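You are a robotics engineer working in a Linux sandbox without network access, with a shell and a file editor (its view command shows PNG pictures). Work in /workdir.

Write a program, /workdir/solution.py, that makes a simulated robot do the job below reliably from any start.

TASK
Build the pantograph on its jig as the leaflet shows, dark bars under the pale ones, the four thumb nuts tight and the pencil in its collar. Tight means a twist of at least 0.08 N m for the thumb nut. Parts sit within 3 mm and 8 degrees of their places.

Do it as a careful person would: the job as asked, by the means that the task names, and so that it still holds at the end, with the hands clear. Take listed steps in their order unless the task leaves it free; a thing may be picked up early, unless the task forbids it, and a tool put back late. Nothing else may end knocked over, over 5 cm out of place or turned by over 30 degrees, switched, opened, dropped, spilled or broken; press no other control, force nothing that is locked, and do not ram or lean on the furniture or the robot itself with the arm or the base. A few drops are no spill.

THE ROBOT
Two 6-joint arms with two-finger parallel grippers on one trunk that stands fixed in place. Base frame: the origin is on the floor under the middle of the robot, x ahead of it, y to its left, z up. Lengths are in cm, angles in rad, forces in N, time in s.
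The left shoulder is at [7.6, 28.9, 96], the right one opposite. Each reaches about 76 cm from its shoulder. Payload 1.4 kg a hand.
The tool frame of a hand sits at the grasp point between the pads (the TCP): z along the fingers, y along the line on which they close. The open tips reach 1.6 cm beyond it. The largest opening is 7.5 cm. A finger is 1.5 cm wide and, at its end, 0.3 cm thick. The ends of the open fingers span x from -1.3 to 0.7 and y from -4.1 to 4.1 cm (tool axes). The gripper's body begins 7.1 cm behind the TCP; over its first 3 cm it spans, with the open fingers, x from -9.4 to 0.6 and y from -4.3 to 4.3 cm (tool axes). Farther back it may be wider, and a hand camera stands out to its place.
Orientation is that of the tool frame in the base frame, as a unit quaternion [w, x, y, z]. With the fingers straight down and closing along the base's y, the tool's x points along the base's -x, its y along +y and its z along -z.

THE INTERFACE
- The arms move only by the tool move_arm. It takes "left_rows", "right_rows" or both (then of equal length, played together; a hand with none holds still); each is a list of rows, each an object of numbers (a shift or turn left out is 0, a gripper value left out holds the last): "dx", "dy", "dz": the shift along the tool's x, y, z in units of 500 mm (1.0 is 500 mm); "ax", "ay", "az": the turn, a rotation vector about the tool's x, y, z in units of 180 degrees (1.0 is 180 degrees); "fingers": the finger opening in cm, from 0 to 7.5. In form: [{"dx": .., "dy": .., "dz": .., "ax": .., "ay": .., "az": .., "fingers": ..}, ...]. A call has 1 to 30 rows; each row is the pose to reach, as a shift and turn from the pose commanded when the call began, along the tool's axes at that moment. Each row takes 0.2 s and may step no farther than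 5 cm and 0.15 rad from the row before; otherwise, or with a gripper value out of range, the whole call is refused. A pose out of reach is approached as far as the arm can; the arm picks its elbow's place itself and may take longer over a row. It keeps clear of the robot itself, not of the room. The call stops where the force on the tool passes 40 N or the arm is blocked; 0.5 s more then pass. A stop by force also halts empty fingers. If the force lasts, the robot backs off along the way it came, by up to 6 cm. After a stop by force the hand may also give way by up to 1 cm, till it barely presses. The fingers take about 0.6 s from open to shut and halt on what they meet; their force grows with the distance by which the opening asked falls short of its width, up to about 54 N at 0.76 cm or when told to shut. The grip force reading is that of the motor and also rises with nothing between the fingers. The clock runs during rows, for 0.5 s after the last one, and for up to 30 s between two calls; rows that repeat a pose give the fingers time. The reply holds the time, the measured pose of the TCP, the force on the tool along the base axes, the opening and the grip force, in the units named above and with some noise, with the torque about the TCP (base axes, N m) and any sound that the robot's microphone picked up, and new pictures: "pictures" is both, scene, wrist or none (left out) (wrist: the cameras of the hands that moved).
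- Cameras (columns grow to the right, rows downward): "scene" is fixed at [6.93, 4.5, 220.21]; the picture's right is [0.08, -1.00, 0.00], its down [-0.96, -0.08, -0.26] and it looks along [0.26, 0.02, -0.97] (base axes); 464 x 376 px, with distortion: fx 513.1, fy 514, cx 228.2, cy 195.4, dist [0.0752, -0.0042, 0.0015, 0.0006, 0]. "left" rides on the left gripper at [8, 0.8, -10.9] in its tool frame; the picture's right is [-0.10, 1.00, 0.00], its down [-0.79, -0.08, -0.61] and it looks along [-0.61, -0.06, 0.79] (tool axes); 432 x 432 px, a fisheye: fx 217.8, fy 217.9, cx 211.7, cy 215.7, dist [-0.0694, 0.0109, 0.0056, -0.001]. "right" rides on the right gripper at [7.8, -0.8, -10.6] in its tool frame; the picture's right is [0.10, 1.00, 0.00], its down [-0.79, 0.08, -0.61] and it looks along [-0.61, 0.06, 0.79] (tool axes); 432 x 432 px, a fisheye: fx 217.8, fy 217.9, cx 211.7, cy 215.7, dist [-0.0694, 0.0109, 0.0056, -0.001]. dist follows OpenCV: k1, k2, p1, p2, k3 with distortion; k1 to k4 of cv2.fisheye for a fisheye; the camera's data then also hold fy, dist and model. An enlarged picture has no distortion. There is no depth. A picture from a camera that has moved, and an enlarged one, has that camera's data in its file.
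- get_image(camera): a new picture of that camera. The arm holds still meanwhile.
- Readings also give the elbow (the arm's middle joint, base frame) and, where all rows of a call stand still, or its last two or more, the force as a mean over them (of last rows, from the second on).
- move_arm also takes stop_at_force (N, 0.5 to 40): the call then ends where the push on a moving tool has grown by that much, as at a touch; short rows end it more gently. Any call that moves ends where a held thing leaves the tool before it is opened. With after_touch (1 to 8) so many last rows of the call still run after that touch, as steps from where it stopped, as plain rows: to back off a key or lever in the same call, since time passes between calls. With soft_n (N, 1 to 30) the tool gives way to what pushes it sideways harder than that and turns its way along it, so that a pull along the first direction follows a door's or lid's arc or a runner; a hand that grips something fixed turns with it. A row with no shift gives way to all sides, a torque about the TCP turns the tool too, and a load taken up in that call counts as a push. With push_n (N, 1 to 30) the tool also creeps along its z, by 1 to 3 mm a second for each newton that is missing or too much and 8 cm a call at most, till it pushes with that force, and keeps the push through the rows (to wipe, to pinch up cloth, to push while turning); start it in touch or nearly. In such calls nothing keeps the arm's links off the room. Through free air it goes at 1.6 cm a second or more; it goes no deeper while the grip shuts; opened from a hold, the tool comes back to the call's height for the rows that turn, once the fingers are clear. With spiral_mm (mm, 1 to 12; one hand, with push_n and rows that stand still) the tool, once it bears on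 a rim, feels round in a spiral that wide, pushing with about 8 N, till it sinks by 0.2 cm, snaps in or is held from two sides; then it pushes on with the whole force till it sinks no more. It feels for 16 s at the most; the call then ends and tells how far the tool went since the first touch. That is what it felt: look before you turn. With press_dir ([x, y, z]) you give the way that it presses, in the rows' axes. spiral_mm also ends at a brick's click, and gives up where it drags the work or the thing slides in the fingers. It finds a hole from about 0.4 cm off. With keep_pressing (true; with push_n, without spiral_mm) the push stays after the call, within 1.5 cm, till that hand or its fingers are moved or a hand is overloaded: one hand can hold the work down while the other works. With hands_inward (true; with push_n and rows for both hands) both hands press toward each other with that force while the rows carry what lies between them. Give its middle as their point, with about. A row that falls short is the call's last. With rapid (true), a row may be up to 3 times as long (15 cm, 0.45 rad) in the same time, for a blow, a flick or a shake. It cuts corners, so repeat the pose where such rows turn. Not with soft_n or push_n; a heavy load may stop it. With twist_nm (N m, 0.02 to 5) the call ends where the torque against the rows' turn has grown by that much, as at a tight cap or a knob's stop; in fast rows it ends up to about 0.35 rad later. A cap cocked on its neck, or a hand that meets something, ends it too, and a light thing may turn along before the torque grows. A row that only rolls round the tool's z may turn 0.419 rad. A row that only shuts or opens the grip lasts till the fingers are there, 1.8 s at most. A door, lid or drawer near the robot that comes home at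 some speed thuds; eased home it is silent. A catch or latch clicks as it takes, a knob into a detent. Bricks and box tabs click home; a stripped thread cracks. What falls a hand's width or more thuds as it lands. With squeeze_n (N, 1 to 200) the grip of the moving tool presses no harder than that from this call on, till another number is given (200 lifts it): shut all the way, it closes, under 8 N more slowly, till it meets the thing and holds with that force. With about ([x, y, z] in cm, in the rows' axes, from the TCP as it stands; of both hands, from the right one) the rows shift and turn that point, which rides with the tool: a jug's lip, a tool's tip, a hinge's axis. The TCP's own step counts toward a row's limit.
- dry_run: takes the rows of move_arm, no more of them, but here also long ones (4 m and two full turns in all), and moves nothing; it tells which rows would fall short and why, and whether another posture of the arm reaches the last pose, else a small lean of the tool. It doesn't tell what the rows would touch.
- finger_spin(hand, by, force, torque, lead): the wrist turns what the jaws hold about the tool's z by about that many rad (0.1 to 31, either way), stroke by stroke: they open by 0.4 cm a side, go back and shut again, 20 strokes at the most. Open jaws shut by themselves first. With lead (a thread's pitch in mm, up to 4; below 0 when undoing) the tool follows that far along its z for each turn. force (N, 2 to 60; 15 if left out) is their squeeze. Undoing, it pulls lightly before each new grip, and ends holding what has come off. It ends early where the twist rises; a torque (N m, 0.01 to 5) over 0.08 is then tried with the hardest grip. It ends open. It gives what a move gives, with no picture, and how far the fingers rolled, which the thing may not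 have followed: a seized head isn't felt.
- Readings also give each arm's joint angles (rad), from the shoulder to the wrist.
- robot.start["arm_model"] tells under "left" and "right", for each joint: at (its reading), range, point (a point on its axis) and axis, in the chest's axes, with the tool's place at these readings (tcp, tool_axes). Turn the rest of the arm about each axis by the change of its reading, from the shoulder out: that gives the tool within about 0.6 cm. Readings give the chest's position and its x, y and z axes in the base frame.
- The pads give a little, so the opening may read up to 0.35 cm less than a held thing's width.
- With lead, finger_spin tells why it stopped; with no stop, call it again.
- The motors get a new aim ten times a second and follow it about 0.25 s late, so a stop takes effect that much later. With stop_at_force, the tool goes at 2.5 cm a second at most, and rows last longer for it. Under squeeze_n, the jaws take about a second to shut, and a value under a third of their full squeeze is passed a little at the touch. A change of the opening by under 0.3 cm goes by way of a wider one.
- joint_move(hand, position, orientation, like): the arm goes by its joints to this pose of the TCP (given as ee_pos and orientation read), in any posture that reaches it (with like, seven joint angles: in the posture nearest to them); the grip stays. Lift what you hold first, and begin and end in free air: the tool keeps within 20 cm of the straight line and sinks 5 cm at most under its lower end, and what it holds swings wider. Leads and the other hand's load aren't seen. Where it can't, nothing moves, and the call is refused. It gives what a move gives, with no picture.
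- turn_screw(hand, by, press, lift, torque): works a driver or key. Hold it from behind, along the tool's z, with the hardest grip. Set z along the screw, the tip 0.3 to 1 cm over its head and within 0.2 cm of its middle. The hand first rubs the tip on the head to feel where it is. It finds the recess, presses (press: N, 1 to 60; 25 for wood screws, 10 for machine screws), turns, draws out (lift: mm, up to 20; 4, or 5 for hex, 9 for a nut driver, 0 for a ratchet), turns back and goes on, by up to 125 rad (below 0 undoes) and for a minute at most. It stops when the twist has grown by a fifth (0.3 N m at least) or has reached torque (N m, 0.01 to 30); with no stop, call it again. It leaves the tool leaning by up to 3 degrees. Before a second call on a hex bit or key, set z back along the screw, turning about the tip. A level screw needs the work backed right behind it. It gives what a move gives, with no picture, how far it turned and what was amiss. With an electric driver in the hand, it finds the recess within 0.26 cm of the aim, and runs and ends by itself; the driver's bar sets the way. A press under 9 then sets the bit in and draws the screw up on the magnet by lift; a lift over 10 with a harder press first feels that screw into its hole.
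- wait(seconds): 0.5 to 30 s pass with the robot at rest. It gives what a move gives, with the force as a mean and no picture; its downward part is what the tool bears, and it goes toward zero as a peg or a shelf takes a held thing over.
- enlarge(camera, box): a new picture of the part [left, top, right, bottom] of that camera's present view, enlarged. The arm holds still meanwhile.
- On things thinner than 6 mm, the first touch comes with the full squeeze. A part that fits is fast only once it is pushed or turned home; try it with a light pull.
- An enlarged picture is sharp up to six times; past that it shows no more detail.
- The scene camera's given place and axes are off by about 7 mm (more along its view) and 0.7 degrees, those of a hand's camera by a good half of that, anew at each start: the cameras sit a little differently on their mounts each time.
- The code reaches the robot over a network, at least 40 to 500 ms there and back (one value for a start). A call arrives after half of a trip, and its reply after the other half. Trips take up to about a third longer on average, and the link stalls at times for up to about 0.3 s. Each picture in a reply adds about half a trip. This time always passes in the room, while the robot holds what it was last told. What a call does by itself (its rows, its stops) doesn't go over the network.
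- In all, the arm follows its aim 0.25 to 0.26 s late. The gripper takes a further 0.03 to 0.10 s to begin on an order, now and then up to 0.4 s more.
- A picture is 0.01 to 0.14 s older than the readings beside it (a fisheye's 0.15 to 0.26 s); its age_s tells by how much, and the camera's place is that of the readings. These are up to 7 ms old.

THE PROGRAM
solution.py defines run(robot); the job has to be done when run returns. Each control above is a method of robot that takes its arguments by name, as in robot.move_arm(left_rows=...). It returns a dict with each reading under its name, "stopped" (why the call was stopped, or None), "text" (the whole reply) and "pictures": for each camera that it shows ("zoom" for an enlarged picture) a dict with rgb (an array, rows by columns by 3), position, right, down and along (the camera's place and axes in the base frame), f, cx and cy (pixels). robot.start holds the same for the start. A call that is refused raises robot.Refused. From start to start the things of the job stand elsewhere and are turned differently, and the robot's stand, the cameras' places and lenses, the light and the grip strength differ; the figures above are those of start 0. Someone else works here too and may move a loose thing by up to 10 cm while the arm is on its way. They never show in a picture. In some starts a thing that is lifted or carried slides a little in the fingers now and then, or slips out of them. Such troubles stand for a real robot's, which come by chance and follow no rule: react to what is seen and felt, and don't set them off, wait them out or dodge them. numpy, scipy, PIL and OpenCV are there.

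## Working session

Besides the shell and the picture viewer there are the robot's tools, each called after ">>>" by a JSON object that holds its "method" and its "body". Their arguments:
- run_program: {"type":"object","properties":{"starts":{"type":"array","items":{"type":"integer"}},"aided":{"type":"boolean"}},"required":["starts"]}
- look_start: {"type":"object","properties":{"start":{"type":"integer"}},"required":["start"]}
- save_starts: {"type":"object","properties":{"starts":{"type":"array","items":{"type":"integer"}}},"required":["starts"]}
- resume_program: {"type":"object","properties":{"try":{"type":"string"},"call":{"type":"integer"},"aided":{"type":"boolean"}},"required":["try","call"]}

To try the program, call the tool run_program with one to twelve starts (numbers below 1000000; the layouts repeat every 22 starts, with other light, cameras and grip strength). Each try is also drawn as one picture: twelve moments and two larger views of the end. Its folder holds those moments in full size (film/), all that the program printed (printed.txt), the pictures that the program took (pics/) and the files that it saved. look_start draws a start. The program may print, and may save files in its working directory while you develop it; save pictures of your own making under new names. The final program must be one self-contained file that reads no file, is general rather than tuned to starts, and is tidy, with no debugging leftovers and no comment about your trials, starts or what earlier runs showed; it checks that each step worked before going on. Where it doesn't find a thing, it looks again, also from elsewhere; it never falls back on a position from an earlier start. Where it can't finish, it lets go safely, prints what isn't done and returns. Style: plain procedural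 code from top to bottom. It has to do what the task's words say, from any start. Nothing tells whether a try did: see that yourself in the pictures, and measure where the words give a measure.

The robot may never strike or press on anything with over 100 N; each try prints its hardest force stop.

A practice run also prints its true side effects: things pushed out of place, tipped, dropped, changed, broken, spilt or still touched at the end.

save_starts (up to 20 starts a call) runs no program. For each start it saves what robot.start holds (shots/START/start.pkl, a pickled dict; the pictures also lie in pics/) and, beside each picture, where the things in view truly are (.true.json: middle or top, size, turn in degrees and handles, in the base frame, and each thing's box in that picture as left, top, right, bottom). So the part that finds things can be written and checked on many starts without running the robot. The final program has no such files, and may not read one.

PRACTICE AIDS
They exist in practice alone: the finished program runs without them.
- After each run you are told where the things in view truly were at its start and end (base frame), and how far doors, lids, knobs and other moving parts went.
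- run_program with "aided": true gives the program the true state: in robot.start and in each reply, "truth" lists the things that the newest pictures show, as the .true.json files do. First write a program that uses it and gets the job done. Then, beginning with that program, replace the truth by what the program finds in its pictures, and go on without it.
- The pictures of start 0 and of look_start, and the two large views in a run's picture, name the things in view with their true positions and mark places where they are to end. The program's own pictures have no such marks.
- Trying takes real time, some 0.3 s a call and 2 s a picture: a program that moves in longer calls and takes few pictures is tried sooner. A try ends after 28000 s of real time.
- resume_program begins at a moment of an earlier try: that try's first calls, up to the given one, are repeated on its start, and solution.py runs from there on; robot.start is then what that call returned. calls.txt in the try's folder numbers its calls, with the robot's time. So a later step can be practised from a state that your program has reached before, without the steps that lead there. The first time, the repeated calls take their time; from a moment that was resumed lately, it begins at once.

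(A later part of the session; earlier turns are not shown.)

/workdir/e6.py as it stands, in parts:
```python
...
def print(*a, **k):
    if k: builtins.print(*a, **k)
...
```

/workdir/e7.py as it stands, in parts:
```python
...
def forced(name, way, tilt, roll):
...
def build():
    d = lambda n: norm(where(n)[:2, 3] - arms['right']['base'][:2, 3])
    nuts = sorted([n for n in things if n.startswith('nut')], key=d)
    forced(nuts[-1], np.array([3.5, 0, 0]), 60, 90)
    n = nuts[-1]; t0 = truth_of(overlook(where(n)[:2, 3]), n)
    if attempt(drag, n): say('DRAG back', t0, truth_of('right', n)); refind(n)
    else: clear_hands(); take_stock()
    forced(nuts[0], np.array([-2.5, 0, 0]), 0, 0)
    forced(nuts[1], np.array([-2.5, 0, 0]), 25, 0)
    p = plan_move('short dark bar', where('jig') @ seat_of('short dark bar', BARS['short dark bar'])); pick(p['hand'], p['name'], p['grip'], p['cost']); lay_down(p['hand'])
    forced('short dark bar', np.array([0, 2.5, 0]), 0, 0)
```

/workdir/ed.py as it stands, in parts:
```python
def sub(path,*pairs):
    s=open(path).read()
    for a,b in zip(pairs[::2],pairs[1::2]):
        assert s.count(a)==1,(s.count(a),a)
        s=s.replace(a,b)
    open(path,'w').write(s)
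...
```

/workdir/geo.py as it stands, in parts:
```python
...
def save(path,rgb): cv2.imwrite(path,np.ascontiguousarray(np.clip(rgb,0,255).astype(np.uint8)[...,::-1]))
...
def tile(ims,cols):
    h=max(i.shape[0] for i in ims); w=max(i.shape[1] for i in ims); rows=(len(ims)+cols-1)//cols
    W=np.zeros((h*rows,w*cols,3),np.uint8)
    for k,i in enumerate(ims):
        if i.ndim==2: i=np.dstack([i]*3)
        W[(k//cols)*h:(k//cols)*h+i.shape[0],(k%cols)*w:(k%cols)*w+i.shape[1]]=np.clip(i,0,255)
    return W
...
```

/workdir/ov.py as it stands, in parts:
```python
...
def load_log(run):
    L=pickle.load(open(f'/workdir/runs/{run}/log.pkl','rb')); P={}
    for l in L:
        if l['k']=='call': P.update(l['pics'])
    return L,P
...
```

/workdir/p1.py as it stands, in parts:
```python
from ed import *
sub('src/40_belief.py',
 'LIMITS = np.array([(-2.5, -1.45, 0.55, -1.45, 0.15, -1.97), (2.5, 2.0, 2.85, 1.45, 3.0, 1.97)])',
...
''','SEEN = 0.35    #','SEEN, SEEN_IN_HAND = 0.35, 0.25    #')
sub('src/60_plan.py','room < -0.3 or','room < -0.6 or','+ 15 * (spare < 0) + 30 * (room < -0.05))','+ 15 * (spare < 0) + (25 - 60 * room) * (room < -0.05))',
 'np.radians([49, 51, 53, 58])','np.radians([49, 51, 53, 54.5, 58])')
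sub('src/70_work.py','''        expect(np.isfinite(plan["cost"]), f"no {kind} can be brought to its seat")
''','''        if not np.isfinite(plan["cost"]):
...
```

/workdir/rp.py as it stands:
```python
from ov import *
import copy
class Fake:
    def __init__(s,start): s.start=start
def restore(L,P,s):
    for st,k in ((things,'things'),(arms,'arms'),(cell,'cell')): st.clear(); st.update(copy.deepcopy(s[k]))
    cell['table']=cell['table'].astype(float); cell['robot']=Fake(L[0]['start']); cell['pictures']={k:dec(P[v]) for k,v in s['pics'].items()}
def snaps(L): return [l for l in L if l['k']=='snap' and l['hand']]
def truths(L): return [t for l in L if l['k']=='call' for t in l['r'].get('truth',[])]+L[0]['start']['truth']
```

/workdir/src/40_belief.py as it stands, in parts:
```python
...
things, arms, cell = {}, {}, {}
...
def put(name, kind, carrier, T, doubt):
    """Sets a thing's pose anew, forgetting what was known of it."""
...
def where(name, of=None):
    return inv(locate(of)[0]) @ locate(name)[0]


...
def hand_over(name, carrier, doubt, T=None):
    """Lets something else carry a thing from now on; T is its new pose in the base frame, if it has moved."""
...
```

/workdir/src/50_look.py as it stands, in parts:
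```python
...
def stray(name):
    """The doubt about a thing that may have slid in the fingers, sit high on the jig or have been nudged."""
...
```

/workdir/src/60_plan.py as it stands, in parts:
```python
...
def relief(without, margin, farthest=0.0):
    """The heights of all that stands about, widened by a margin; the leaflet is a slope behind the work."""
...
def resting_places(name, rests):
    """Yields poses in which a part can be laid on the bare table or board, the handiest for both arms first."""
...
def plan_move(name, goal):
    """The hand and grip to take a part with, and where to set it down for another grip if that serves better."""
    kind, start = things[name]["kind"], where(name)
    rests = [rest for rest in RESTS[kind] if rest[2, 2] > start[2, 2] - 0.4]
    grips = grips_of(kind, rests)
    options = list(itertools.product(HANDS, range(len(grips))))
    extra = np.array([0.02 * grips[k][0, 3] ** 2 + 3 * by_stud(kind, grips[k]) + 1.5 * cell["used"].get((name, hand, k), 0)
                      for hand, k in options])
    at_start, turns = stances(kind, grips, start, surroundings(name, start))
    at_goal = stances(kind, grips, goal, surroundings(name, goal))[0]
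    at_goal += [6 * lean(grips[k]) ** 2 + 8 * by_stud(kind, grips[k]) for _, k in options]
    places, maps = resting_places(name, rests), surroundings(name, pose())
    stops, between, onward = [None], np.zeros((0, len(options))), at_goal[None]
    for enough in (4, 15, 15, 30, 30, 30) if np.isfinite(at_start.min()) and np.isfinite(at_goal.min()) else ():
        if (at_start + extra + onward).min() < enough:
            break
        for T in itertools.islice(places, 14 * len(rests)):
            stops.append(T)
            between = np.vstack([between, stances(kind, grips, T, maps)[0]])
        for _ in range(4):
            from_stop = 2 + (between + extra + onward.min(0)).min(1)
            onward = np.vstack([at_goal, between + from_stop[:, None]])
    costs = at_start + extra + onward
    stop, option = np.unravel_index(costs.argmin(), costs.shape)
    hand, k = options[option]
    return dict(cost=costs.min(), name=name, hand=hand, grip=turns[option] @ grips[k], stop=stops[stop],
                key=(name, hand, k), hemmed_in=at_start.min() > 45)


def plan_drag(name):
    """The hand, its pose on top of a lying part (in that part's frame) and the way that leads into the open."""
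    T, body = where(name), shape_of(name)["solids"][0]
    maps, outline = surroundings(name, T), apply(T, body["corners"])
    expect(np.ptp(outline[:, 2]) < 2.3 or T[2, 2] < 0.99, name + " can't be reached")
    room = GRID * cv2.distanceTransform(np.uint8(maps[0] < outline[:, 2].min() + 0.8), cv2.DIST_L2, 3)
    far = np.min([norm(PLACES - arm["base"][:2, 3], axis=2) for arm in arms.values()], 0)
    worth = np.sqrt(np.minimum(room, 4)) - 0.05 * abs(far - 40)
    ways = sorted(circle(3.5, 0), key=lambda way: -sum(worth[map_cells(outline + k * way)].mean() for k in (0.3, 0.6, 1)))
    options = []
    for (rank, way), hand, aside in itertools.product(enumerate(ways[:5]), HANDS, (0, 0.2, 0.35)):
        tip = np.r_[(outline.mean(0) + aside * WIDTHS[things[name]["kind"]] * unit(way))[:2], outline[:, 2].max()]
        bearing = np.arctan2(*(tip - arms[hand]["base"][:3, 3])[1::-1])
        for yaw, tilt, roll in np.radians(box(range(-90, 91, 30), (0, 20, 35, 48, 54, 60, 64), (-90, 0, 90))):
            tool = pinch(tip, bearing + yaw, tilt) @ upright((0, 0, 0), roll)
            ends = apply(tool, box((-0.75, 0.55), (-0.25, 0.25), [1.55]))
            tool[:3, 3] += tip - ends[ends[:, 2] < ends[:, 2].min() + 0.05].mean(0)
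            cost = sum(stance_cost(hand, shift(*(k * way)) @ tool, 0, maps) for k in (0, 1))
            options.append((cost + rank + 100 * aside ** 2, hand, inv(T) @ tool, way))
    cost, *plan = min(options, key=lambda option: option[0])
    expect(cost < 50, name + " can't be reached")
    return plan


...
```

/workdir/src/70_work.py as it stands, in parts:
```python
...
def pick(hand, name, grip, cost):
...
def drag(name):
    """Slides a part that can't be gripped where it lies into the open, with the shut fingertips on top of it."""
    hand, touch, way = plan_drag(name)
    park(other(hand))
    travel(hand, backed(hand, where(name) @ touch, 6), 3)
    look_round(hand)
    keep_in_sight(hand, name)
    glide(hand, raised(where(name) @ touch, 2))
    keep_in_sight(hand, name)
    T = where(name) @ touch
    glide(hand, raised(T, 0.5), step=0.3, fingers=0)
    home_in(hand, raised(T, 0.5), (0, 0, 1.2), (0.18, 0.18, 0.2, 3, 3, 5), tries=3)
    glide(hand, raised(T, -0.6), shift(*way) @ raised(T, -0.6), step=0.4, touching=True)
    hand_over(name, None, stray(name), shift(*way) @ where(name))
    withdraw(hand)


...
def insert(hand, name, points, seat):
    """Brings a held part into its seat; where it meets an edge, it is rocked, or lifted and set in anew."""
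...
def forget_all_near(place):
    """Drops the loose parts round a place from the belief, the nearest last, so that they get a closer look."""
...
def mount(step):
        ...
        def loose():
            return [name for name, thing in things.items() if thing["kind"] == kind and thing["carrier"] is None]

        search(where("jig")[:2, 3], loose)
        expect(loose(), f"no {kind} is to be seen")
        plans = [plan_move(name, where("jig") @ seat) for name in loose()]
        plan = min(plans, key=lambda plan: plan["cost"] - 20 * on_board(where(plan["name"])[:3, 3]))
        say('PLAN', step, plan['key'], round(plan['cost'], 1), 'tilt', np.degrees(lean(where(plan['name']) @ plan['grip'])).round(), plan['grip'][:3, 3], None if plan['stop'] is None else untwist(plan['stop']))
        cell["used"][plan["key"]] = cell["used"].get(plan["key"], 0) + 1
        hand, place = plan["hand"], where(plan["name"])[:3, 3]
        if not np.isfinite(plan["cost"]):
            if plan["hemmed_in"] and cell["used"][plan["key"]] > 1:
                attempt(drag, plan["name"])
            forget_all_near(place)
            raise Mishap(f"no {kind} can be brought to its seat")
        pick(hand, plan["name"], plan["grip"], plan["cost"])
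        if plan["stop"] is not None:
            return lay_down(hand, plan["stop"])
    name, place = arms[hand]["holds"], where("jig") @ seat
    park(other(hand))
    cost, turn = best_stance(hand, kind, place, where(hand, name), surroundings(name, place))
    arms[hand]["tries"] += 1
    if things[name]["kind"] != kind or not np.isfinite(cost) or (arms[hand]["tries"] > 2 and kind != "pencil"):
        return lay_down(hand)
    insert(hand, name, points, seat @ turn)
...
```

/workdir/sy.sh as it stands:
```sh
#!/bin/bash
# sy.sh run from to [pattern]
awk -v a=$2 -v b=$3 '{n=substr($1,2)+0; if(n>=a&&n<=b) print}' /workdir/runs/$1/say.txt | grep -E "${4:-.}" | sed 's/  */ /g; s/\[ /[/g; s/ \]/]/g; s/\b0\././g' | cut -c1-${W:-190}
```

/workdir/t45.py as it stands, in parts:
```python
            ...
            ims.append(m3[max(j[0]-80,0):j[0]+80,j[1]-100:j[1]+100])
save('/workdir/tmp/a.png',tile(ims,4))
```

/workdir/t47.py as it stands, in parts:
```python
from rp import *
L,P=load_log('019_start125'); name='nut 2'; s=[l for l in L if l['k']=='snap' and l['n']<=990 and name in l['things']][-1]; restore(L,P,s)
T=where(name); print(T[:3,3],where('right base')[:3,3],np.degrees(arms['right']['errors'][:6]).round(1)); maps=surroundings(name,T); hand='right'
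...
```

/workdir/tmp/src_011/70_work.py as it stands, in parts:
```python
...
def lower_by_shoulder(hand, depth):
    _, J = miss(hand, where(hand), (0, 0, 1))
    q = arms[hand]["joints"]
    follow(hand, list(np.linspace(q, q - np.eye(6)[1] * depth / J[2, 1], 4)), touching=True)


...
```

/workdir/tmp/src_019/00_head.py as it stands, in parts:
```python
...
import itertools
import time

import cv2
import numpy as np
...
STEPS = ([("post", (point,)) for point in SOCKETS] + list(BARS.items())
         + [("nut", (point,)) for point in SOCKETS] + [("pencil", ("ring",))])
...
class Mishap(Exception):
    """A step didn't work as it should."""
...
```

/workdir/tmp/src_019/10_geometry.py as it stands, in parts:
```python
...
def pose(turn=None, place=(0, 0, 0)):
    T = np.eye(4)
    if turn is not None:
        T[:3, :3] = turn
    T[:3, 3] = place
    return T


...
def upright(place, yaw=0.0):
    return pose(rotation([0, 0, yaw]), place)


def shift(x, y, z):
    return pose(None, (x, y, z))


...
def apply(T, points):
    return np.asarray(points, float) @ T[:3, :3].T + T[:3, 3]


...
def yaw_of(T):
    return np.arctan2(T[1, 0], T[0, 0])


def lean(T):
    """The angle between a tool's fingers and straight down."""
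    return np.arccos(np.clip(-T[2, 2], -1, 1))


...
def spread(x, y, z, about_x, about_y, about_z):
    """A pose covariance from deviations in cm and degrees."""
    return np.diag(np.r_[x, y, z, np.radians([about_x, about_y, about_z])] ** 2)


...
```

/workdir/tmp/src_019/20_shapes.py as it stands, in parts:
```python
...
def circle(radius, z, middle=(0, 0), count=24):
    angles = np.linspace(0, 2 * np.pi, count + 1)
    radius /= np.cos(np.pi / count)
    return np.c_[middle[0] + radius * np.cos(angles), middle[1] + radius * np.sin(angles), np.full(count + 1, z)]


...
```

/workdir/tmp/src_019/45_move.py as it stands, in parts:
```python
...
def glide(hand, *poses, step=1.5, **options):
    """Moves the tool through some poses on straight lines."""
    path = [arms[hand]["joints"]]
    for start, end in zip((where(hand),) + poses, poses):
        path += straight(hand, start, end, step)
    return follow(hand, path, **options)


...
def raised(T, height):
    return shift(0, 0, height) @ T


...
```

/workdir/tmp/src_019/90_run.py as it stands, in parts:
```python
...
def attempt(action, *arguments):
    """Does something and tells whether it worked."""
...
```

```bash
cd /workdir; for s in 125 127 128 129; do echo == $s; W=190 ./sy.sh 020_start$s 0 3000 'DRAG|TROUB|ends|ident . long pale|NOTE|Error'; done
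```

```text
== 125
[49 104s] ends long dark bar 2 [.69 .28 .29]
[50 104s] ident l long pale bar | long pale bar True [53.2 44.2 75.6] [.58 .57 .57] [53. 44.3 75.5] [10. 2.] ([52.7, 44.1], [75.4, 77.4], 11.0, 0)
[52 104s] ends long pale bar 2 [.65 .37 .37 .47 .37 .38]
[55 104s] ends short dark bar 2 [.67 .32 .32]
[58 104s] ends short pale bar 2 [.68 .31 .32]
[58 104s] DRAG skip nut 3 60 90
[71 147s] DRAG back ([72.7, -18.4], [74.0, 75.4], 59.0, 0) ([72.8, -18.4], [74.0, 75.4], 56.0, 0)
[88 188s] DRAG nut 1 0 0 [-1.9 1.6 .] ([40.6, .7], [74.0, 75.4], 139.0, 0) ([40.1, 1.1], [74.0, 75.4], 139.0, 0) 45.5
[105 224s] DRAG nut 0 25 0 [-2.4 -.6 .] ([55.7, -18.5], [74.0, 75.4], 18.0, 0) ([54.3, -18.8], [74.0, 75.4], 19.0, 0) 51.5
[114 241s] ends short dark bar 2 [.77 .21 .23]
[150 308s] DRAG short dark bar 0 0 [-1.4 2.1 .] ([37.9, -8.1], [74.0, 74.6], -90.0, 0) ([37.8, -8.0], [74.0, 74.6], -90.0, 0) 39.0
[155 314s] ends short dark bar 2 [.9 .51 .51]
== 127
[47 96s] ends long dark bar 2 [.56 .28 .28]
[48 96s] ident l long pale bar | long pale bar True [55.2 26. 75.6] [.62 .62 .62] [54.7 25.7 75.4] [24. 1.] ([53.6, 25.0], [75.4, 77.4], 24.0, 0)
[50 96s] ends long pale bar 2 [.71 .37 .44 .52 .41 .45]
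[53 96s] ends short dark bar 2 [.56 .28 .26]
[56 96s] ends short pale bar 2 [.8 .42 .45]
[57 96s] DRAG skip nut 2 60 90
[60 120s] TROUBLE nut 2 can't be reached
[75 149s] DRAG nut 3 0 0 [-2.3 -1. .] ([36.2, -17.2], [74.0, 75.4], 1.0, 0) ([35.8, -17.4], [74.0, 75.4], 1.0, 0) 34.2
[91 182s] DRAG nut 0 25 0 [-2.5 .4 .] ([53.6, -38.4], [74.0, 75.4], -147.0, 0) ([52.2, -38.3], [74.0, 75.4], -147.0, 0) 49.7
[100 199s] ends short dark bar 2 [.69 .19 .18]
[134 262s] DRAG short dark bar 0 0 [1.7 1.8 .] ([36.7, -.1], [74.0, 74.6], -90.0, 0) ([37.0, .3], [74.0, 74.6], -90.0, 0) 43.5
[142 279s] ends short dark bar 2 [.77 .44 .37]
== 128
[50 88s] ends long dark bar 2 [.62 .24 .24]
[51 88s] ident l long pale bar | long pale bar True [55. 30.8 75.6] [.6 .6 .6] [54.5 31. 75.3] [-32. .] ([54.0, 31.2], [75.4, 77.4], -32.0, 0)
[53 88s] ends long pale bar 2 [.77 .43 .39 .54 .43 .39]
[56 88s] ends short dark bar 2 [.77 .42 .43]
[59 88s] ends short pale bar 2 [.69 .31 .32]
[83 155s] DRAG nut 3 60 90 [3.5 -.2 .] ([75.5, -34.5], [74.0, 75.4], -123.0, 0) ([75.5, -34.5], [74.0, 75.4], -123.0, 0) 70.5
[101 192s] DRAG back ([75.5, -34.5], [74.0, 75.4], -123.0, 0) ([75.5, -34.5], [74.0, 75.4], -122.0, 0)
[116 223s] DRAG nut 1 0 0 [-2.5 -.3 .] ([37.6, -25.8], [74.0, 75.4], 88.0, 0) ([36.7, -25.9], [74.0, 75.4], 88.0, 0) 32.6
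[131 249s] DRAG nut 0 25 0 [-2. -1.5 .] ([35.8, -7.5], [74.0, 75.4], -161.0, 0) ([34.4, -8.6], [74.0, 75.4], -162.0, 0) 37.6
[140 266s] ends short dark bar 2 [.77 .28 .26]
[178 327s] DRAG short dark bar 0 0 [1.5 2. .] ([32.0, 10.4], [74.0, 74.6], -90.0, 0) ([32.3, 10.8], [74.0, 74.6], -90.0, 0) 33.3
[186 343s] ends short dark bar 2 [.74 .37 .33]
== 129
[47 81s] ends long dark bar 2 [.65 .28 .29]
[48 81s] ident l long pale bar | long pale bar True [44. 33.5 75.6] [.59 .55 .41] [43. 33.7 75.2] [175. 5.] ([43.7, 33.7], [74.0, 78.4], 175.0, 6)
[50 81s] ends long pale bar 2 [.63 .37 .34 .43 .36 .34]
[53 81s] ends short dark bar 2 [.63 .28 .31]
[56 81s] ends short pale bar 2 [.7 .34 .34]
[67 120s] DRAG skip nut 0 60 90
[80 144s] DRAG back ([61.3, -33.4], [74.0, 75.4], -148.0, 0) ([59.5, -31.4], [74.0, 75.4], -147.0, 0)
[95 169s] DRAG nut 3 0 0 [-2.5 -.3 .] ([33.9, -26.8], [74.0, 75.4], -11.0, 0) ([33.8, -26.8], [74.0, 75.4], -11.0, 0) 26.9
[110 191s] DRAG nut 2 25 0 [-2.5 . .] ([40.5, -30.6], [74.0, 75.4], 126.0, 0) ([38.7, -30.5], [74.0, 75.4], 125.0, 0) 33.3
[119 204s] ends short dark bar 2 [.75 .23 .21]
[154 260s] DRAG short dark bar 0 0 [-1.9 1.6 .] ([32.2, -.3], [74.0, 74.6], -90.0, 0) ([32.0, .0], [74.0, 74.6], -90.0, 0) 39.0
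[163 282s] ends short dark bar 2 [.8 .43 .35]
```

```bash
cd /workdir && cat > t48.py <<'E'
from rp import *
for r in sys.argv[1:]:
    L,P=load_log(r); C={l['n']:l for l in L if l['k']=='call'}; S=[l for l in L if l['k']=='send']
    for a,b in zip(S,S[1:]):
        h=b['hand']; R=C[b['n']]['r']; tip=lambda l: apply(l['T'],(0,0,1.55))
        if R[h+'_grip_width']<.2 and tip(b)[2]<77 and tip(a)[2]<77 and len(b['aims'])>11 and not b['nudge']:
            print(r[-3:],b['n'],round(np.degrees(lean(a['T']))),round(np.degrees(lean(b['T']))),tip(a).round(1),(tip(b)-tip(a)).round(2),'lag',np.degrees(b['aims'][-2][0]-b['q']).round(1),'dq',np.degrees(b['q']-b['q0']).round(1),R[h+'_ft_force'])
E
python3 t48.py 020_start125 020_start128 020_start129 | sed 's/  */ /g'
```

```text
125 68 64 64 [ 73.1 -18.1 76.3] [-3.42 1.74 -2.11] lag [ 0.5 -2.2 0.4 -0.6 0.7 0.6] dq [ 2. -7.8 22.2 -14.6 1.6 2.1] [3.0, 0.6, -2.0]
125 85 1 4 [40.9 0.9 76.1] [-0.62 0.53 -0.4 ] lag [-0. -0.6 1.8 0.5 0.4 -0.3] dq [-0.3 -5.7 11.7 -8.9 0.3 -0.1] [0.8, -0.8, 3.0]
125 102 25 27 [ 56.5 -18.2 76. ] [-1.27 -0.28 -0.59] lag [ 0.2 -1.4 1.2 0.6 0.3 0.1] dq [-0. -4. 9.7 -8.3 0.4 0.7] [2.4, 0.4, 0.5]
125 147 1 0 [38. -7.8 75.1] [-0.94 1.75 -0.35] lag [ 0.8 2.1 -0.8 -0. -1.2 0.7] dq [ 3.1 0.2 0.4 -1.3 0.7 3.7] [-1.4, -2.5, 1.1]
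128 80 60 61 [ 76.4 -34.4 76.2] [ 3.61 -0.43 -0.77] lag [ 0.4 2.1 -1.7 1.5 0.6 0.6] dq [ 0.3 13.8 -27.1 13.1 -0.6 0.2] [-4.6, 0.7, 0.4]
128 98 48 48 [ 76.7 -34.4 76.5] [-3.79 0.32 -1.94] lag [-0.5 -2.3 0.6 -1. -0.8 -0.6] dq [ -1.3 -7.9 21.5 -13.5 -3.2 -1.8] [2.9, -0.2, -1.6]
128 113 0 3 [ 38.1 -26. 75.8] [-0.96 -0.19 -0.46] lag [ 0.2 -0.5 1.3 0.4 -0.2 0.4] dq [ 0.3 -3.7 7.2 -6.6 -0.1 -0. ] [1.4, -0.5, 2.0]
128 128 25 27 [36.9 -7.3 76.2] [-1.37 -1.02 -0.73] lag [ 0.2 -0.9 0.8 -0.1 0.2 0.4] dq [ 0. -2.2 6.8 -6. 0.1 0. ] [1.6, -0.4, 0.0]
128 175 1 2 [32.6 10.1 74.9] [ 1.04 1.18 -0.27] lag [ 0.8 1.9 -0.6 -0.6 -1.7 1.4] dq [ 3.2 1. -0.6 0. 1.4 3.5] [-1.4, -1.7, 6.9]
129 77 35 37 [ 60.6 -33.7 76.3] [-1.72 2.04 -0.75] lag [ 0.6 -1.3 1.2 0.3 -0.1 0.7] dq [ 2.9 -3.1 8.4 -5.5 2.7 3.1] [1.4, -0.5, -0.7]
129 92 0 3 [ 32.9 -26.8 76. ] [-1.22 -0.15 -0.68] lag [-0.2 -0.3 1.3 0.1 0.1 -0.4] dq [ 0. -3.1 6.8 -6.1 0. -0.3] [1.2, 0.2, 3.8]
129 107 25 27 [ 39.9 -30.7 76.2] [-1.63 0.1 -0.84] lag [-0.1 -1. 1. 0.1 -0.2 -0.4] dq [-0.3 -1.8 6.6 -6.5 -0.4 -0.1] [1.9, 0.1, -0.3]
129 151 0 1 [31.2 -0.2 75.1] [-1.33 1.25 -0.47] lag [ 0.7 2. -0.5 -0.2 -0.8 0.9] dq [ 2.9 0.9 -0.5 -0.5 0.3 3.3] [-0.3, -2.5, 1.6]
```

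```bash
cd /workdir && cat > tmp/ed1.py <<'E'
import sys; sys.path.insert(0,'/workdir')
from ed import *
sub('src/60_plan.py','(0, 20, 35, 48, 54, 60, 64)','(20, 35, 48, 54, 60, 64)','circle(3.5, 0)','circle(4.5, 0)')
sub('src/70_work.py','''    glide(hand, raised(T, -0.6), shift(*way) @ raised(T, -0.6), step=0.4, touching=True)
    hand_over(name, None, stray(name), shift(*way) @ where(name))
''','''    lower_by_shoulder(hand, where(hand)[2, 3] - T[2, 3] + 0.7)
    glide(hand, raised(where(hand), -0.3), shift(*way) @ raised(where(hand), -0.3), step=0.4, touching=True)
''','''        cell["used"][plan["key"]] = cell["used"].get(plan["key"], 0) + 1
        hand, place = plan["hand"], where(plan["name"])[:3, 3]
        if not np.isfinite(plan["cost"]):
            if plan["hemmed_in"] and cell["used"][plan["key"]] > 1:
                attempt(drag, plan["name"])
            forget_all_near(place)
            raise Mishap(f"no {kind} can be brought to its seat")
        pick(hand, plan["name"], plan["grip"], plan["cost"])
''','''        hand, name, hopeless = plan["hand"], plan["name"], np.isinf(plan["cost"])
        cell["used"].update([name, plan["key"]])
        dragged = plan["hemmed_in"] and cell["used"][name] > (1 if hopeless else 3) and attempt(drag, name)
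        if dragged or hopeless:
            forget_all_near(where(name)[:3, 3])
            raise Mishap(name + " couldn't be gripped where it lay")
        pick(hand, name, plan["grip"], plan["cost"])
''')
sub('src/60_plan.py','cell["used"].get((name, hand, k), 0)','cell["used"][name, hand, k]')
sub('src/40_belief.py','used={}','used=Counter()')
sub('src/00_head.py','import time\n','import time\nfrom collections import Counter\n')
sub('rp.py',"cell['table']=cell","cell['used']=Counter(cell['used']); cell['table']=cell")
sub('e7.py','''    forced(nuts[0], np.array([-2.5, 0, 0]), 0, 0)
    forced(nuts[1], np.array([-2.5, 0, 0]), 25, 0)
''','''    forced(nuts[-1], np.array([-4.5, 0, 0]), 60, 90)
''',"np.array([0, 2.5, 0]), 0, 0)","np.array([-2, 4, 0]), 20, 0)\n    cell['mounted'].update(dict.fromkeys(STEPS, 0)); cell['tight'].add(0)")
E
python3 tmp/ed1.py; ./mk.sh e7.py && python3 smoke.py 20 | tail -3
```

```text
smoke ok after 21 calls
```

>>> {"method": "run_program", "body": {"starts": [125,128,150], "aided": true}}

```text
start 125: the program ran to its end; ended at 186 s after 94 calls; force stops 0; side effects: panto bar tracer is still touched; picture: runs/021_start125/film.png
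truly, at the start (base frame, cm): pantograph jig middle [55.7, 7.0, 76.5], turned -90.0 degrees; pivot post middle [40.2, 10.8, 76.3], turned 36.0 degrees; pivot post middle [47.6, -23.9, 76.3], turned 81.0 degrees; pivot post middle [50.9, -20.1, 76.3], turned -113.0 degrees; pivot post middle [42.0, -18.2, 76.3], turned -62.0 degrees; long dark bar middle [53.6, 39.2, 75.7], turned 11.0 degrees; short dark bar middle [51.8, 49.0, 75.7], turned 11.0 degrees; short pale bar middle [54.5, 34.3, 75.7], turned 11.0 degrees; long pale bar middle [52.7, 44.1, 76.4], turned 11.0 degrees; red pencil stub middle [61.2, -15.8, 78.7], turned 96.0 degrees; thumb nut middle [70.5, -23.5, 74.7], turned 66.0 degrees; thumb nut middle [72.7, -18.4, 74.7], turned 59.0 degrees; thumb nut middle [55.7, -18.5, 74.7], turned 18.0 degrees; thumb nut middle [40.6, 0.7, 74.7], turned 139.0 degrees; bar rest middle [53.1, 41.7, 74.7], turned -79.0 degrees
truly, at the end (base frame, cm): pantograph jig middle [55.7, 7.0, 76.5], turned -90.0 degrees; pivot post middle [40.2, 10.8, 76.3], turned 36.0 degrees; pivot post middle [47.6, -23.9, 76.3], turned 81.0 degrees; pivot post middle [50.9, -20.1, 76.3], turned -113.0 degrees; pivot post middle [42.0, -18.2, 76.3], turned -62.0 degrees; long dark bar middle [53.6, 39.2, 75.7], turned 11.0 degrees; short dark bar middle [51.6, 48.9, 78.1], turned 11.0 degrees; short pale bar middle [54.5, 34.3, 75.7], turned 11.0 degrees; long pale bar middle [52.7, 44.1, 76.4], turned 11.0 degrees; red pencil stub middle [61.0, -15.9, 78.7], turned 95.0 degrees; thumb nut middle [70.5, -23.5, 74.7], turned 66.0 degrees; thumb nut middle [72.8, -18.2, 74.7], turned 66.0 degrees; thumb nut middle [55.7, -18.5, 74.7], turned 18.0 degrees; thumb nut middle [40.6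, 0.7, 74.7], turned 139.0 degrees; bar rest middle [53.1, 41.7, 74.7], turned -79.0 degrees; address label middle [59.2, 64.5, 81.5], turned -90.0 degrees
  raise Mishap("no room to set down " + name)
<run_path>.Mishap: no room to set down short dark bar

start 128: the program ran to its end; ended at 341 s after 178 calls; force stops 0; side effects: none; picture: runs/021_start128/film.png
truly, at the start (base frame, cm): pantograph jig middle [50.7, -3.0, 76.5], turned -90.0 degrees; pivot post middle [63.2, -30.6, 76.3], turned 132.0 degrees; pivot post middle [41.7, -27.2, 76.3], turned 141.0 degrees; pivot post middle [32.0, -36.8, 76.3], turned -144.0 degrees; pivot post middle [39.9, -37.6, 76.3], turned 40.0 degrees; long dark bar middle [51.3, 27.0, 75.7], turned -32.0 degrees; short dark bar middle [56.7, 35.4, 75.7], turned -32.0 degrees; short pale bar middle [48.6, 22.8, 75.7], turned -32.0 degrees; long pale bar middle [54.0, 31.2, 76.4], turned -32.0 degrees; red pencil stub middle [55.7, -31.1, 78.7], turned 115.0 degrees; thumb nut middle [35.2, 1.0, 74.7], turned -58.0 degrees; thumb nut middle [37.6, -25.8, 74.7], turned 88.0 degrees; thumb nut middle [75.5, -34.5, 74.7], turned -123.0 degrees; thumb nut middle [35.8, -7.5, 74.7], turned -161.0 degrees; pencil block middle [55.7, -31.2, 76.0], turned 115.0 degrees; address label middle [54.2, 54.5, 81.5], turned -90.0 degrees
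truly, at the end (base frame, cm): pantograph jig middle [50.7, -3.0, 76.5], turned -90.0 degrees; pivot post middle [63.2, -30.6, 76.3], turned 132.0 degrees; pivot post middle [41.7, -27.2, 76.3], turned 141.0 degrees; pivot post middle [32.0, -36.8, 76.3], turned -144.0 degrees; pivot post middle [39.9, -37.6, 76.3], turned 40.0 degrees; long dark bar middle [51.3, 27.0, 75.7], turned -32.0 degrees; short dark bar middle [32.3, 11.0, 74.3], turned -90.0 degrees; short pale bar middle [48.6, 22.8, 75.7], turned -32.0 degrees; long pale bar middle [54.0, 31.2, 76.4], turned -32.0 degrees; red pencil stub middle [55.7, -31.1, 78.7], turned 115.0 degrees; thumb nut middle [35.2, 1.0, 74.7], turned -58.0 degrees; thumb nut middle [37.6, -25.8, 74.7], turned 88.0 degrees; thumb nut middle [75.5, -34.5, 74.7], turned -123.0 degrees; thumb nut middle [35.8, -7.5, 74.7], turned -161.0 degrees; address label middle [54.2, 54.5, 81.5], turned -90.0 degrees; bar rest middle [52.7, 29.1, 74.7], turned -122.0 degrees

start 150: the program ran to its end; ended at 384 s after 196 calls; force stops 0; side effects: none; picture: runs/021_start150/film.png
truly, at the start (base frame, cm): pantograph jig middle [50.7, -3.0, 76.5], turned -90.0 degrees; pivot post middle [63.2, -30.6, 76.3], turned 132.0 degrees; pivot post middle [41.7, -27.2, 76.3], turned 141.0 degrees; pivot post middle [32.0, -36.8, 76.3], turned -144.0 degrees; pivot post middle [39.9, -37.6, 76.3], turned 40.0 degrees; long dark bar middle [51.3, 27.0, 75.7], turned -32.0 degrees; short dark bar middle [56.7, 35.4, 75.7], turned -32.0 degrees; short pale bar middle [48.6, 22.8, 75.7], turned -32.0 degrees; long pale bar middle [54.0, 31.2, 76.4], turned -32.0 degrees; red pencil stub middle [55.7, -31.1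, 78.7], turned 115.0 degrees; thumb nut middle [35.2, 1.0, 74.7], turned -58.0 degrees; thumb nut middle [37.6, -25.8, 74.7], turned 88.0 degrees; thumb nut middle [75.5, -34.5, 74.7], turned -123.0 degrees; thumb nut middle [35.8, -7.5, 74.7], turned -161.0 degrees; address label middle [54.2, 54.5, 81.5], turned -90.0 degrees; pencil block middle [55.7, -31.2, 76.0], turned 115.0 degrees
truly, at the end (base frame, cm): pantograph jig middle [50.7, -3.0, 76.5], turned -90.0 degrees; pivot post middle [63.2, -30.6, 76.3], turned 132.0 degrees; pivot post middle [41.7, -27.2, 76.3], turned 141.0 degrees; pivot post middle [32.0, -36.8, 76.3], turned -144.0 degrees; pivot post middle [39.9, -37.6, 76.3], turned 40.0 degrees; long dark bar middle [51.3, 27.0, 75.7], turned -32.0 degrees; short dark bar middle [31.1, -5.1, 74.3], turned -89.0 degrees; short pale bar middle [48.6, 22.8, 75.7], turned -32.0 degrees; long pale bar middle [54.0, 31.2, 76.4], turned -32.0 degrees; red pencil stub middle [55.7, -31.1, 78.7], turned 115.0 degrees; thumb nut middle [35.2, 1.0, 74.7], turned -58.0 degrees; thumb nut middle [37.6, -25.8, 74.7], turned 88.0 degrees; thumb nut middle [75.5, -34.4, 74.7], turned -121.0 degrees; thumb nut middle [35.8, -7.5, 74.7], turned -161.0 degrees; address label middle [54.2, 54.5, 81.5], turned -90.0 degrees; bar rest middle [52.7, 29.1, 74.7], turned -122.0 degrees
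```

```bash
cd /workdir; for s in 125 128 150; do echo == $s; W=190 ./sy.sh 021_start$s 0 3000 'DRAG|TROUB|NOTE|Error'; done; python3 t48.py 021_start125 021_start128 021_start150 | sed 's/  */ /g'
```

```text
== 125
[58 103s] DRAG skip nut 3 60 90
[74 151s] DRAG back ([72.7, -18.4], [74.0, 75.4], 59.0, 0) ([72.8, -18.2], [74.0, 75.4], 66.0, 0)
[77 156s] DRAG skip nut 3 60 90
== 128
[86 159s] DRAG nut 3 60 90 [3.5 -.2 .] ([75.5, -34.5], [74.0, 75.4], -123.0, 0) ([75.5, -34.5], [74.0, 75.4], -123.0, 0) 70.3
[105 201s] DRAG back ([75.5, -34.5], [74.0, 75.4], -123.0, 0) ([75.5, -34.5], [74.0, 75.4], -123.0, 0)
[123 238s] DRAG nut 3 60 90 [-4.5 .3 .] ([75.5, -34.5], [74.0, 75.4], -123.0, 0) ([75.5, -34.5], [74.0, 75.4], -123.0, 0) 70.1
[169 320s] DRAG short dark bar 20 0 [.9 4.4 .] ([31.8, 9.9], [74.0, 74.6], -90.0, 0) ([32.3, 11.0], [74.0, 74.6], -90.0, 0) 32.6
== 150
[85 148s] DRAG nut 3 60 90 [3.5 -.2 .] ([75.5, -34.5], [74.0, 75.4], -123.0, 0) ([75.5, -34.5], [74.0, 75.4], -123.0, 0) 70.0
[103 185s] DRAG back ([75.5, -34.5], [74.0, 75.4], -123.0, 0) ([75.5, -34.5], [74.0, 75.4], -121.0, 0)
[120 218s] DRAG nut 3 60 90 [-4.5 .3 .] ([75.5, -34.5], [74.0, 75.4], -121.0, 0) ([75.5, -34.4], [74.0, 75.4], -121.0, 0) 70.0
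[166 300s] DRAG short dark bar 20 0 [-4.2 1.6 .] ([31.6, -5.4], [74.0, 74.6], -89.0, 0) ([31.1, -5.1], [74.0, 74.6], -89.0, 0) 35.5
125 71 49 48 [ 73.8 -17.9 75.5] [-4.02 2.08 -1.12] lag [ 0.5 -2.3 0.9 -0.9 0.6 0.7] dq [ 3.3 -11.7 26.2 -14.3 2.7 2.6] [3.9, 0.4, -1.2]
128 83 60 61 [ 76.2 -34. 75.5] [ 3.7 -0.39 0.38] lag [ 0.5 1.9 -1. 1.5 0.6 0.4] dq [ 0.4 12.5 -27.1 13.9 0.2 0. ] [-5.6, 0.4, 2.1]
128 102 48 48 [ 76.3 -34.3 75.6] [-4.69 0.01 -0.44] lag [-0.5 -2.3 0.7 -1.3 -0.8 -0.9] dq [ -0.9 -12.4 26.9 -14.9 -0.5 -0.6] [0.1, 0.8, 0.4]
128 120 61 60 [ 76. -34. 75.6] [-4.67 0.22 -0.72] lag [-0.5 -2.5 0.7 -1. -0.7 -0.4] dq [ -0.4 -7.8 19.8 -12. -0.5 -0. ] [0.5, -0.8, -1.4]
128 166 18 20 [32. 10.1 74.8] [1.34 3.52 0.08] lag [ 0.6 -0.7 0.8 -0.1 -0.3 1. ] dq [ 7.5 -2.4 4.1 -3.1 3.7 7.1] [1.2, -1.5, -0.3]
150 82 61 62 [ 75.8 -34.8 75.5] [ 3.81 -0.61 0.56] lag [ 0.5 2. -0.5 0.8 0.3 0.4] dq [ 0.2 10.6 -23.7 12.4 0.5 -0. ] [-5.2, 0.5, 1.9]
150 100 48 48 [ 76. -34.6 75.5] [-4.62 0.24 -0.84] lag [-0.5 -2.4 0.8 -0.9 -0.7 -0.9] dq [ -0.6 -11.6 26.6 -15. -0.9 -0.7] [1.1, -0.2, -1.6]
150 117 60 60 [ 76. -34.5 75.5] [-4.43 0.48 -0.29] lag [-0.6 -2.3 0.9 -1.3 -0.9 -0.8] dq [ -0.4 -8.2 19.9 -12. -0.5 -0.5] [0.7, 0.6, -1.1]
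150 163 19 19 [32.2 -5.7 74.8] [-4.18 1.53 -0.37] lag [ 0.5 -1.5 0.8 -1.2 0.4 0.9] dq [ 7.4 -2.1 4.7 -2.4 2.9 6.7] [0.7, 1.3, -0.2]
```

```bash
cd /workdir && cat > t49.py <<'E'
from rp import *
ims=[]
for r in ('021_start125','019_start125'):
    L,P=load_log(r); s=[l for l in L if l['k']=='snap' and l['n']<250][-1]; restore(L,P,s)
    if 'short dark bar' not in things: put('short dark bar','short dark bar',None,upright((51.8,49,75.4),.19),spread(1,1,1,1,1,1))
    pl=list(resting_places('short dark bar',[pose()])); print(r,s['n'],len(pl),[ (int(T[0,3]),int(T[1,3]),round(np.degrees(yaw_of(T)))) for T in pl[:60]])
    v,w=cell['table']; im=np.dstack([(v>.5*w+.1)*200,(relief([],0)>74.1)*255,(w>0)*80]).astype(np.uint8); ims.append(im)
save('/workdir/tmp/a.png',tile(ims,2))
E
python3 t49.py; W=170 ./sy.sh 021_start125 77 100 'obs . short|home'
```

```text
021_start125 76 48 [(38, -8, 90), (39, -6, 105), (38, -12, 90), (39, -10, 75), (38, -16, 90), (52, 0, 90), (39, -14, 75), (37, 18, 90), (51, -2, 105), (51, 2, 75), (38, -20, 90), (53, 4, 90), (39, -18, 75), (52, 0, 45), (38, 22, 90), (52, 6, 75), (39, 20, 75), (52, -2, 135), (53, 8, 90), (54, 2, 60), (38, -24, 90), (52, 4, 45), (43, -14, 150), (51, 12, 105), (38, 26, 90), (53, 8, 120), (53, -4, 165), (54, 4, 15), (53, 16, 90), (55, -4, 0), (41, -24, 120), (59, 6, 105), (46, -20, 60), (57, 8, 60), (53, 10, 165), (59, -4, 45), (58, 4, 150), (52, 16, 45), (39, 32, 105), (58, 10, 15), (43, -28, 165), (44, -28, 0), (59, 18, 120), (43, 30, 165), (57, 20, 15), (54, -26, 30), (58, -26, 165), (56, 30, 15)]
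019_start125 218 48 [(38, -8, 90), (39, -6, 105), (37, 10, 90), (39, 8, 75), (38, -12, 90), (41, -10, 90), (37, 14, 90), (40, 12, 90), (38, -16, 90), (41, -10, 120), (39, -14, 75), (37, 18, 90), (53, 0, 90), (40, 16, 90), (52, 2, 75), (38, -20, 90), (53, 4, 90), (51, -2, 120), (39, -18, 75), (37, 22, 90), (52, 0, 45), (40, 20, 90), (43, -14, 135), (52, 4, 45), (53, 8, 105), (41, -22, 105), (53, -4, 150), (37, 28, 90), (51, 12, 120), (42, 26, 90), (40, 24, 60), (45, -22, 75), (56, 6, 135), (56, 4, 15), (59, -4, 45), (37, 34, 90), (58, -6, 0), (59, -6, 165), (43, -26, 150), (43, 28, 15), (44, -28, 0), (43, 30, 165), (59, 18, 135), (50, -28, 165), (53, -26, 30), (59, -24, 0), (58, -26, 165), (56, 30, 15)]
[81 170s] obs l short dark bar met [.65 .65 .65] d [.01 -.19 .07] [-. .2 .] chi 1.4 at [51.92 49.34 75.59]
[86 174s] obs l short dark bar met [.67 .67 .67] d [.02 -.05 -.02] [.1 -.2 -.2] chi 1.7 at [51.88 49.39 75.57]
[89 178s] obs l short dark bar met [.66 .66 .66] d [.01 .06 -.02] [.2 -.1 .] chi 1.3 at [51.86 49.4 75.55]
[90 181s] home left 1 nudges 1.0 from [-.18 -.13 -.58] to [.07 .06 .11] [.1 .5 .]
[94 185s] obs l short dark bar met [.62 .62 .62] d [.05 -. .05] [.3 -.1 .1] chi .8 at [51.76 49.2 77.86]
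```

View /workdir/tmp/a.png

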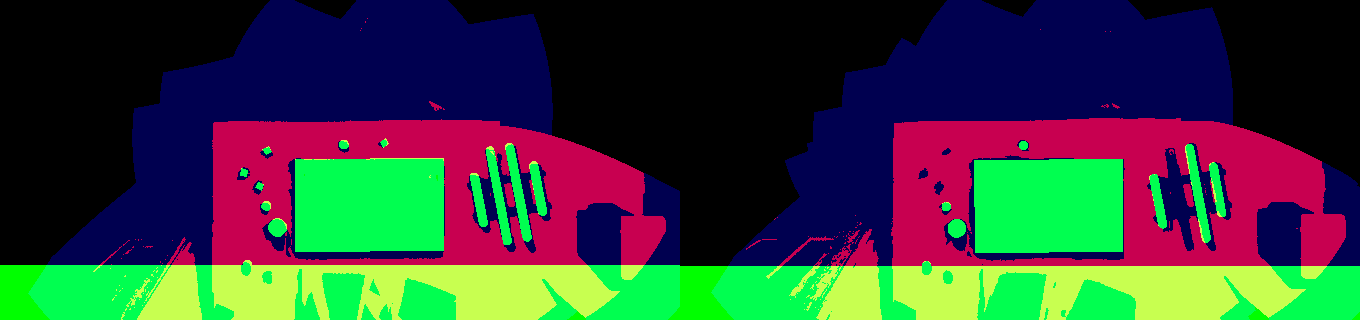

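```bash
cd /workdir && ls && wc -l src/*.py && cat mk.sh
```

```text
calls.py
dev_tail.py
e1.py
e2.py
e3.py
e4.py
e5.py
e6.py
e7.py
ed.py
exp_head.py
geo.py
lib.py
meas.py
mk.sh
mont.py
ov.py
p1.py
pics
rp.py
runs
shots
smoke.py
solution.py
src
start0
sy.sh
t1.py
t10.py
t11.py
t12.py
t13.py
t13b.py
t13c.py
t14.py
t15.py
t16.py
t17.py
t18.py
t19.py
t2.py
t20.py
t21.py
t22.py
t23.py
t24.py
t25.py
t26.py
t27.py
t28.py
t29.py
t3.py
t30.py
t31.py
t32.py
t33.py
t34.py
t35.py
t36.py
t37.py
t38.py
t39.py
t4.py
t40.py
t41.py
t42.py
t43.py
t44.py
t45.py
t46.py
t47.py
t48.py
t49.py
t5.py
t6.py
t7.py
t8.py
t9.py
tmp
   44 src/00_head.py
  152 src/10_geometry.py
  166 src/20_shapes.py
  133 src/30_fit.py
  214 src/40_belief.py
  161 src/45_move.py
  129 src/50_look.py
  221 src/55_find.py
  226 src/60_plan.py
  344 src/70_work.py
   88 src/90_run.py
 1878 total
#!/bin/bash
# mk.sh [extra files]: dev build
cd /workdir; cat src/*.py "$@" dev_tail.py > solution.py; python3 -c "import solution"
```

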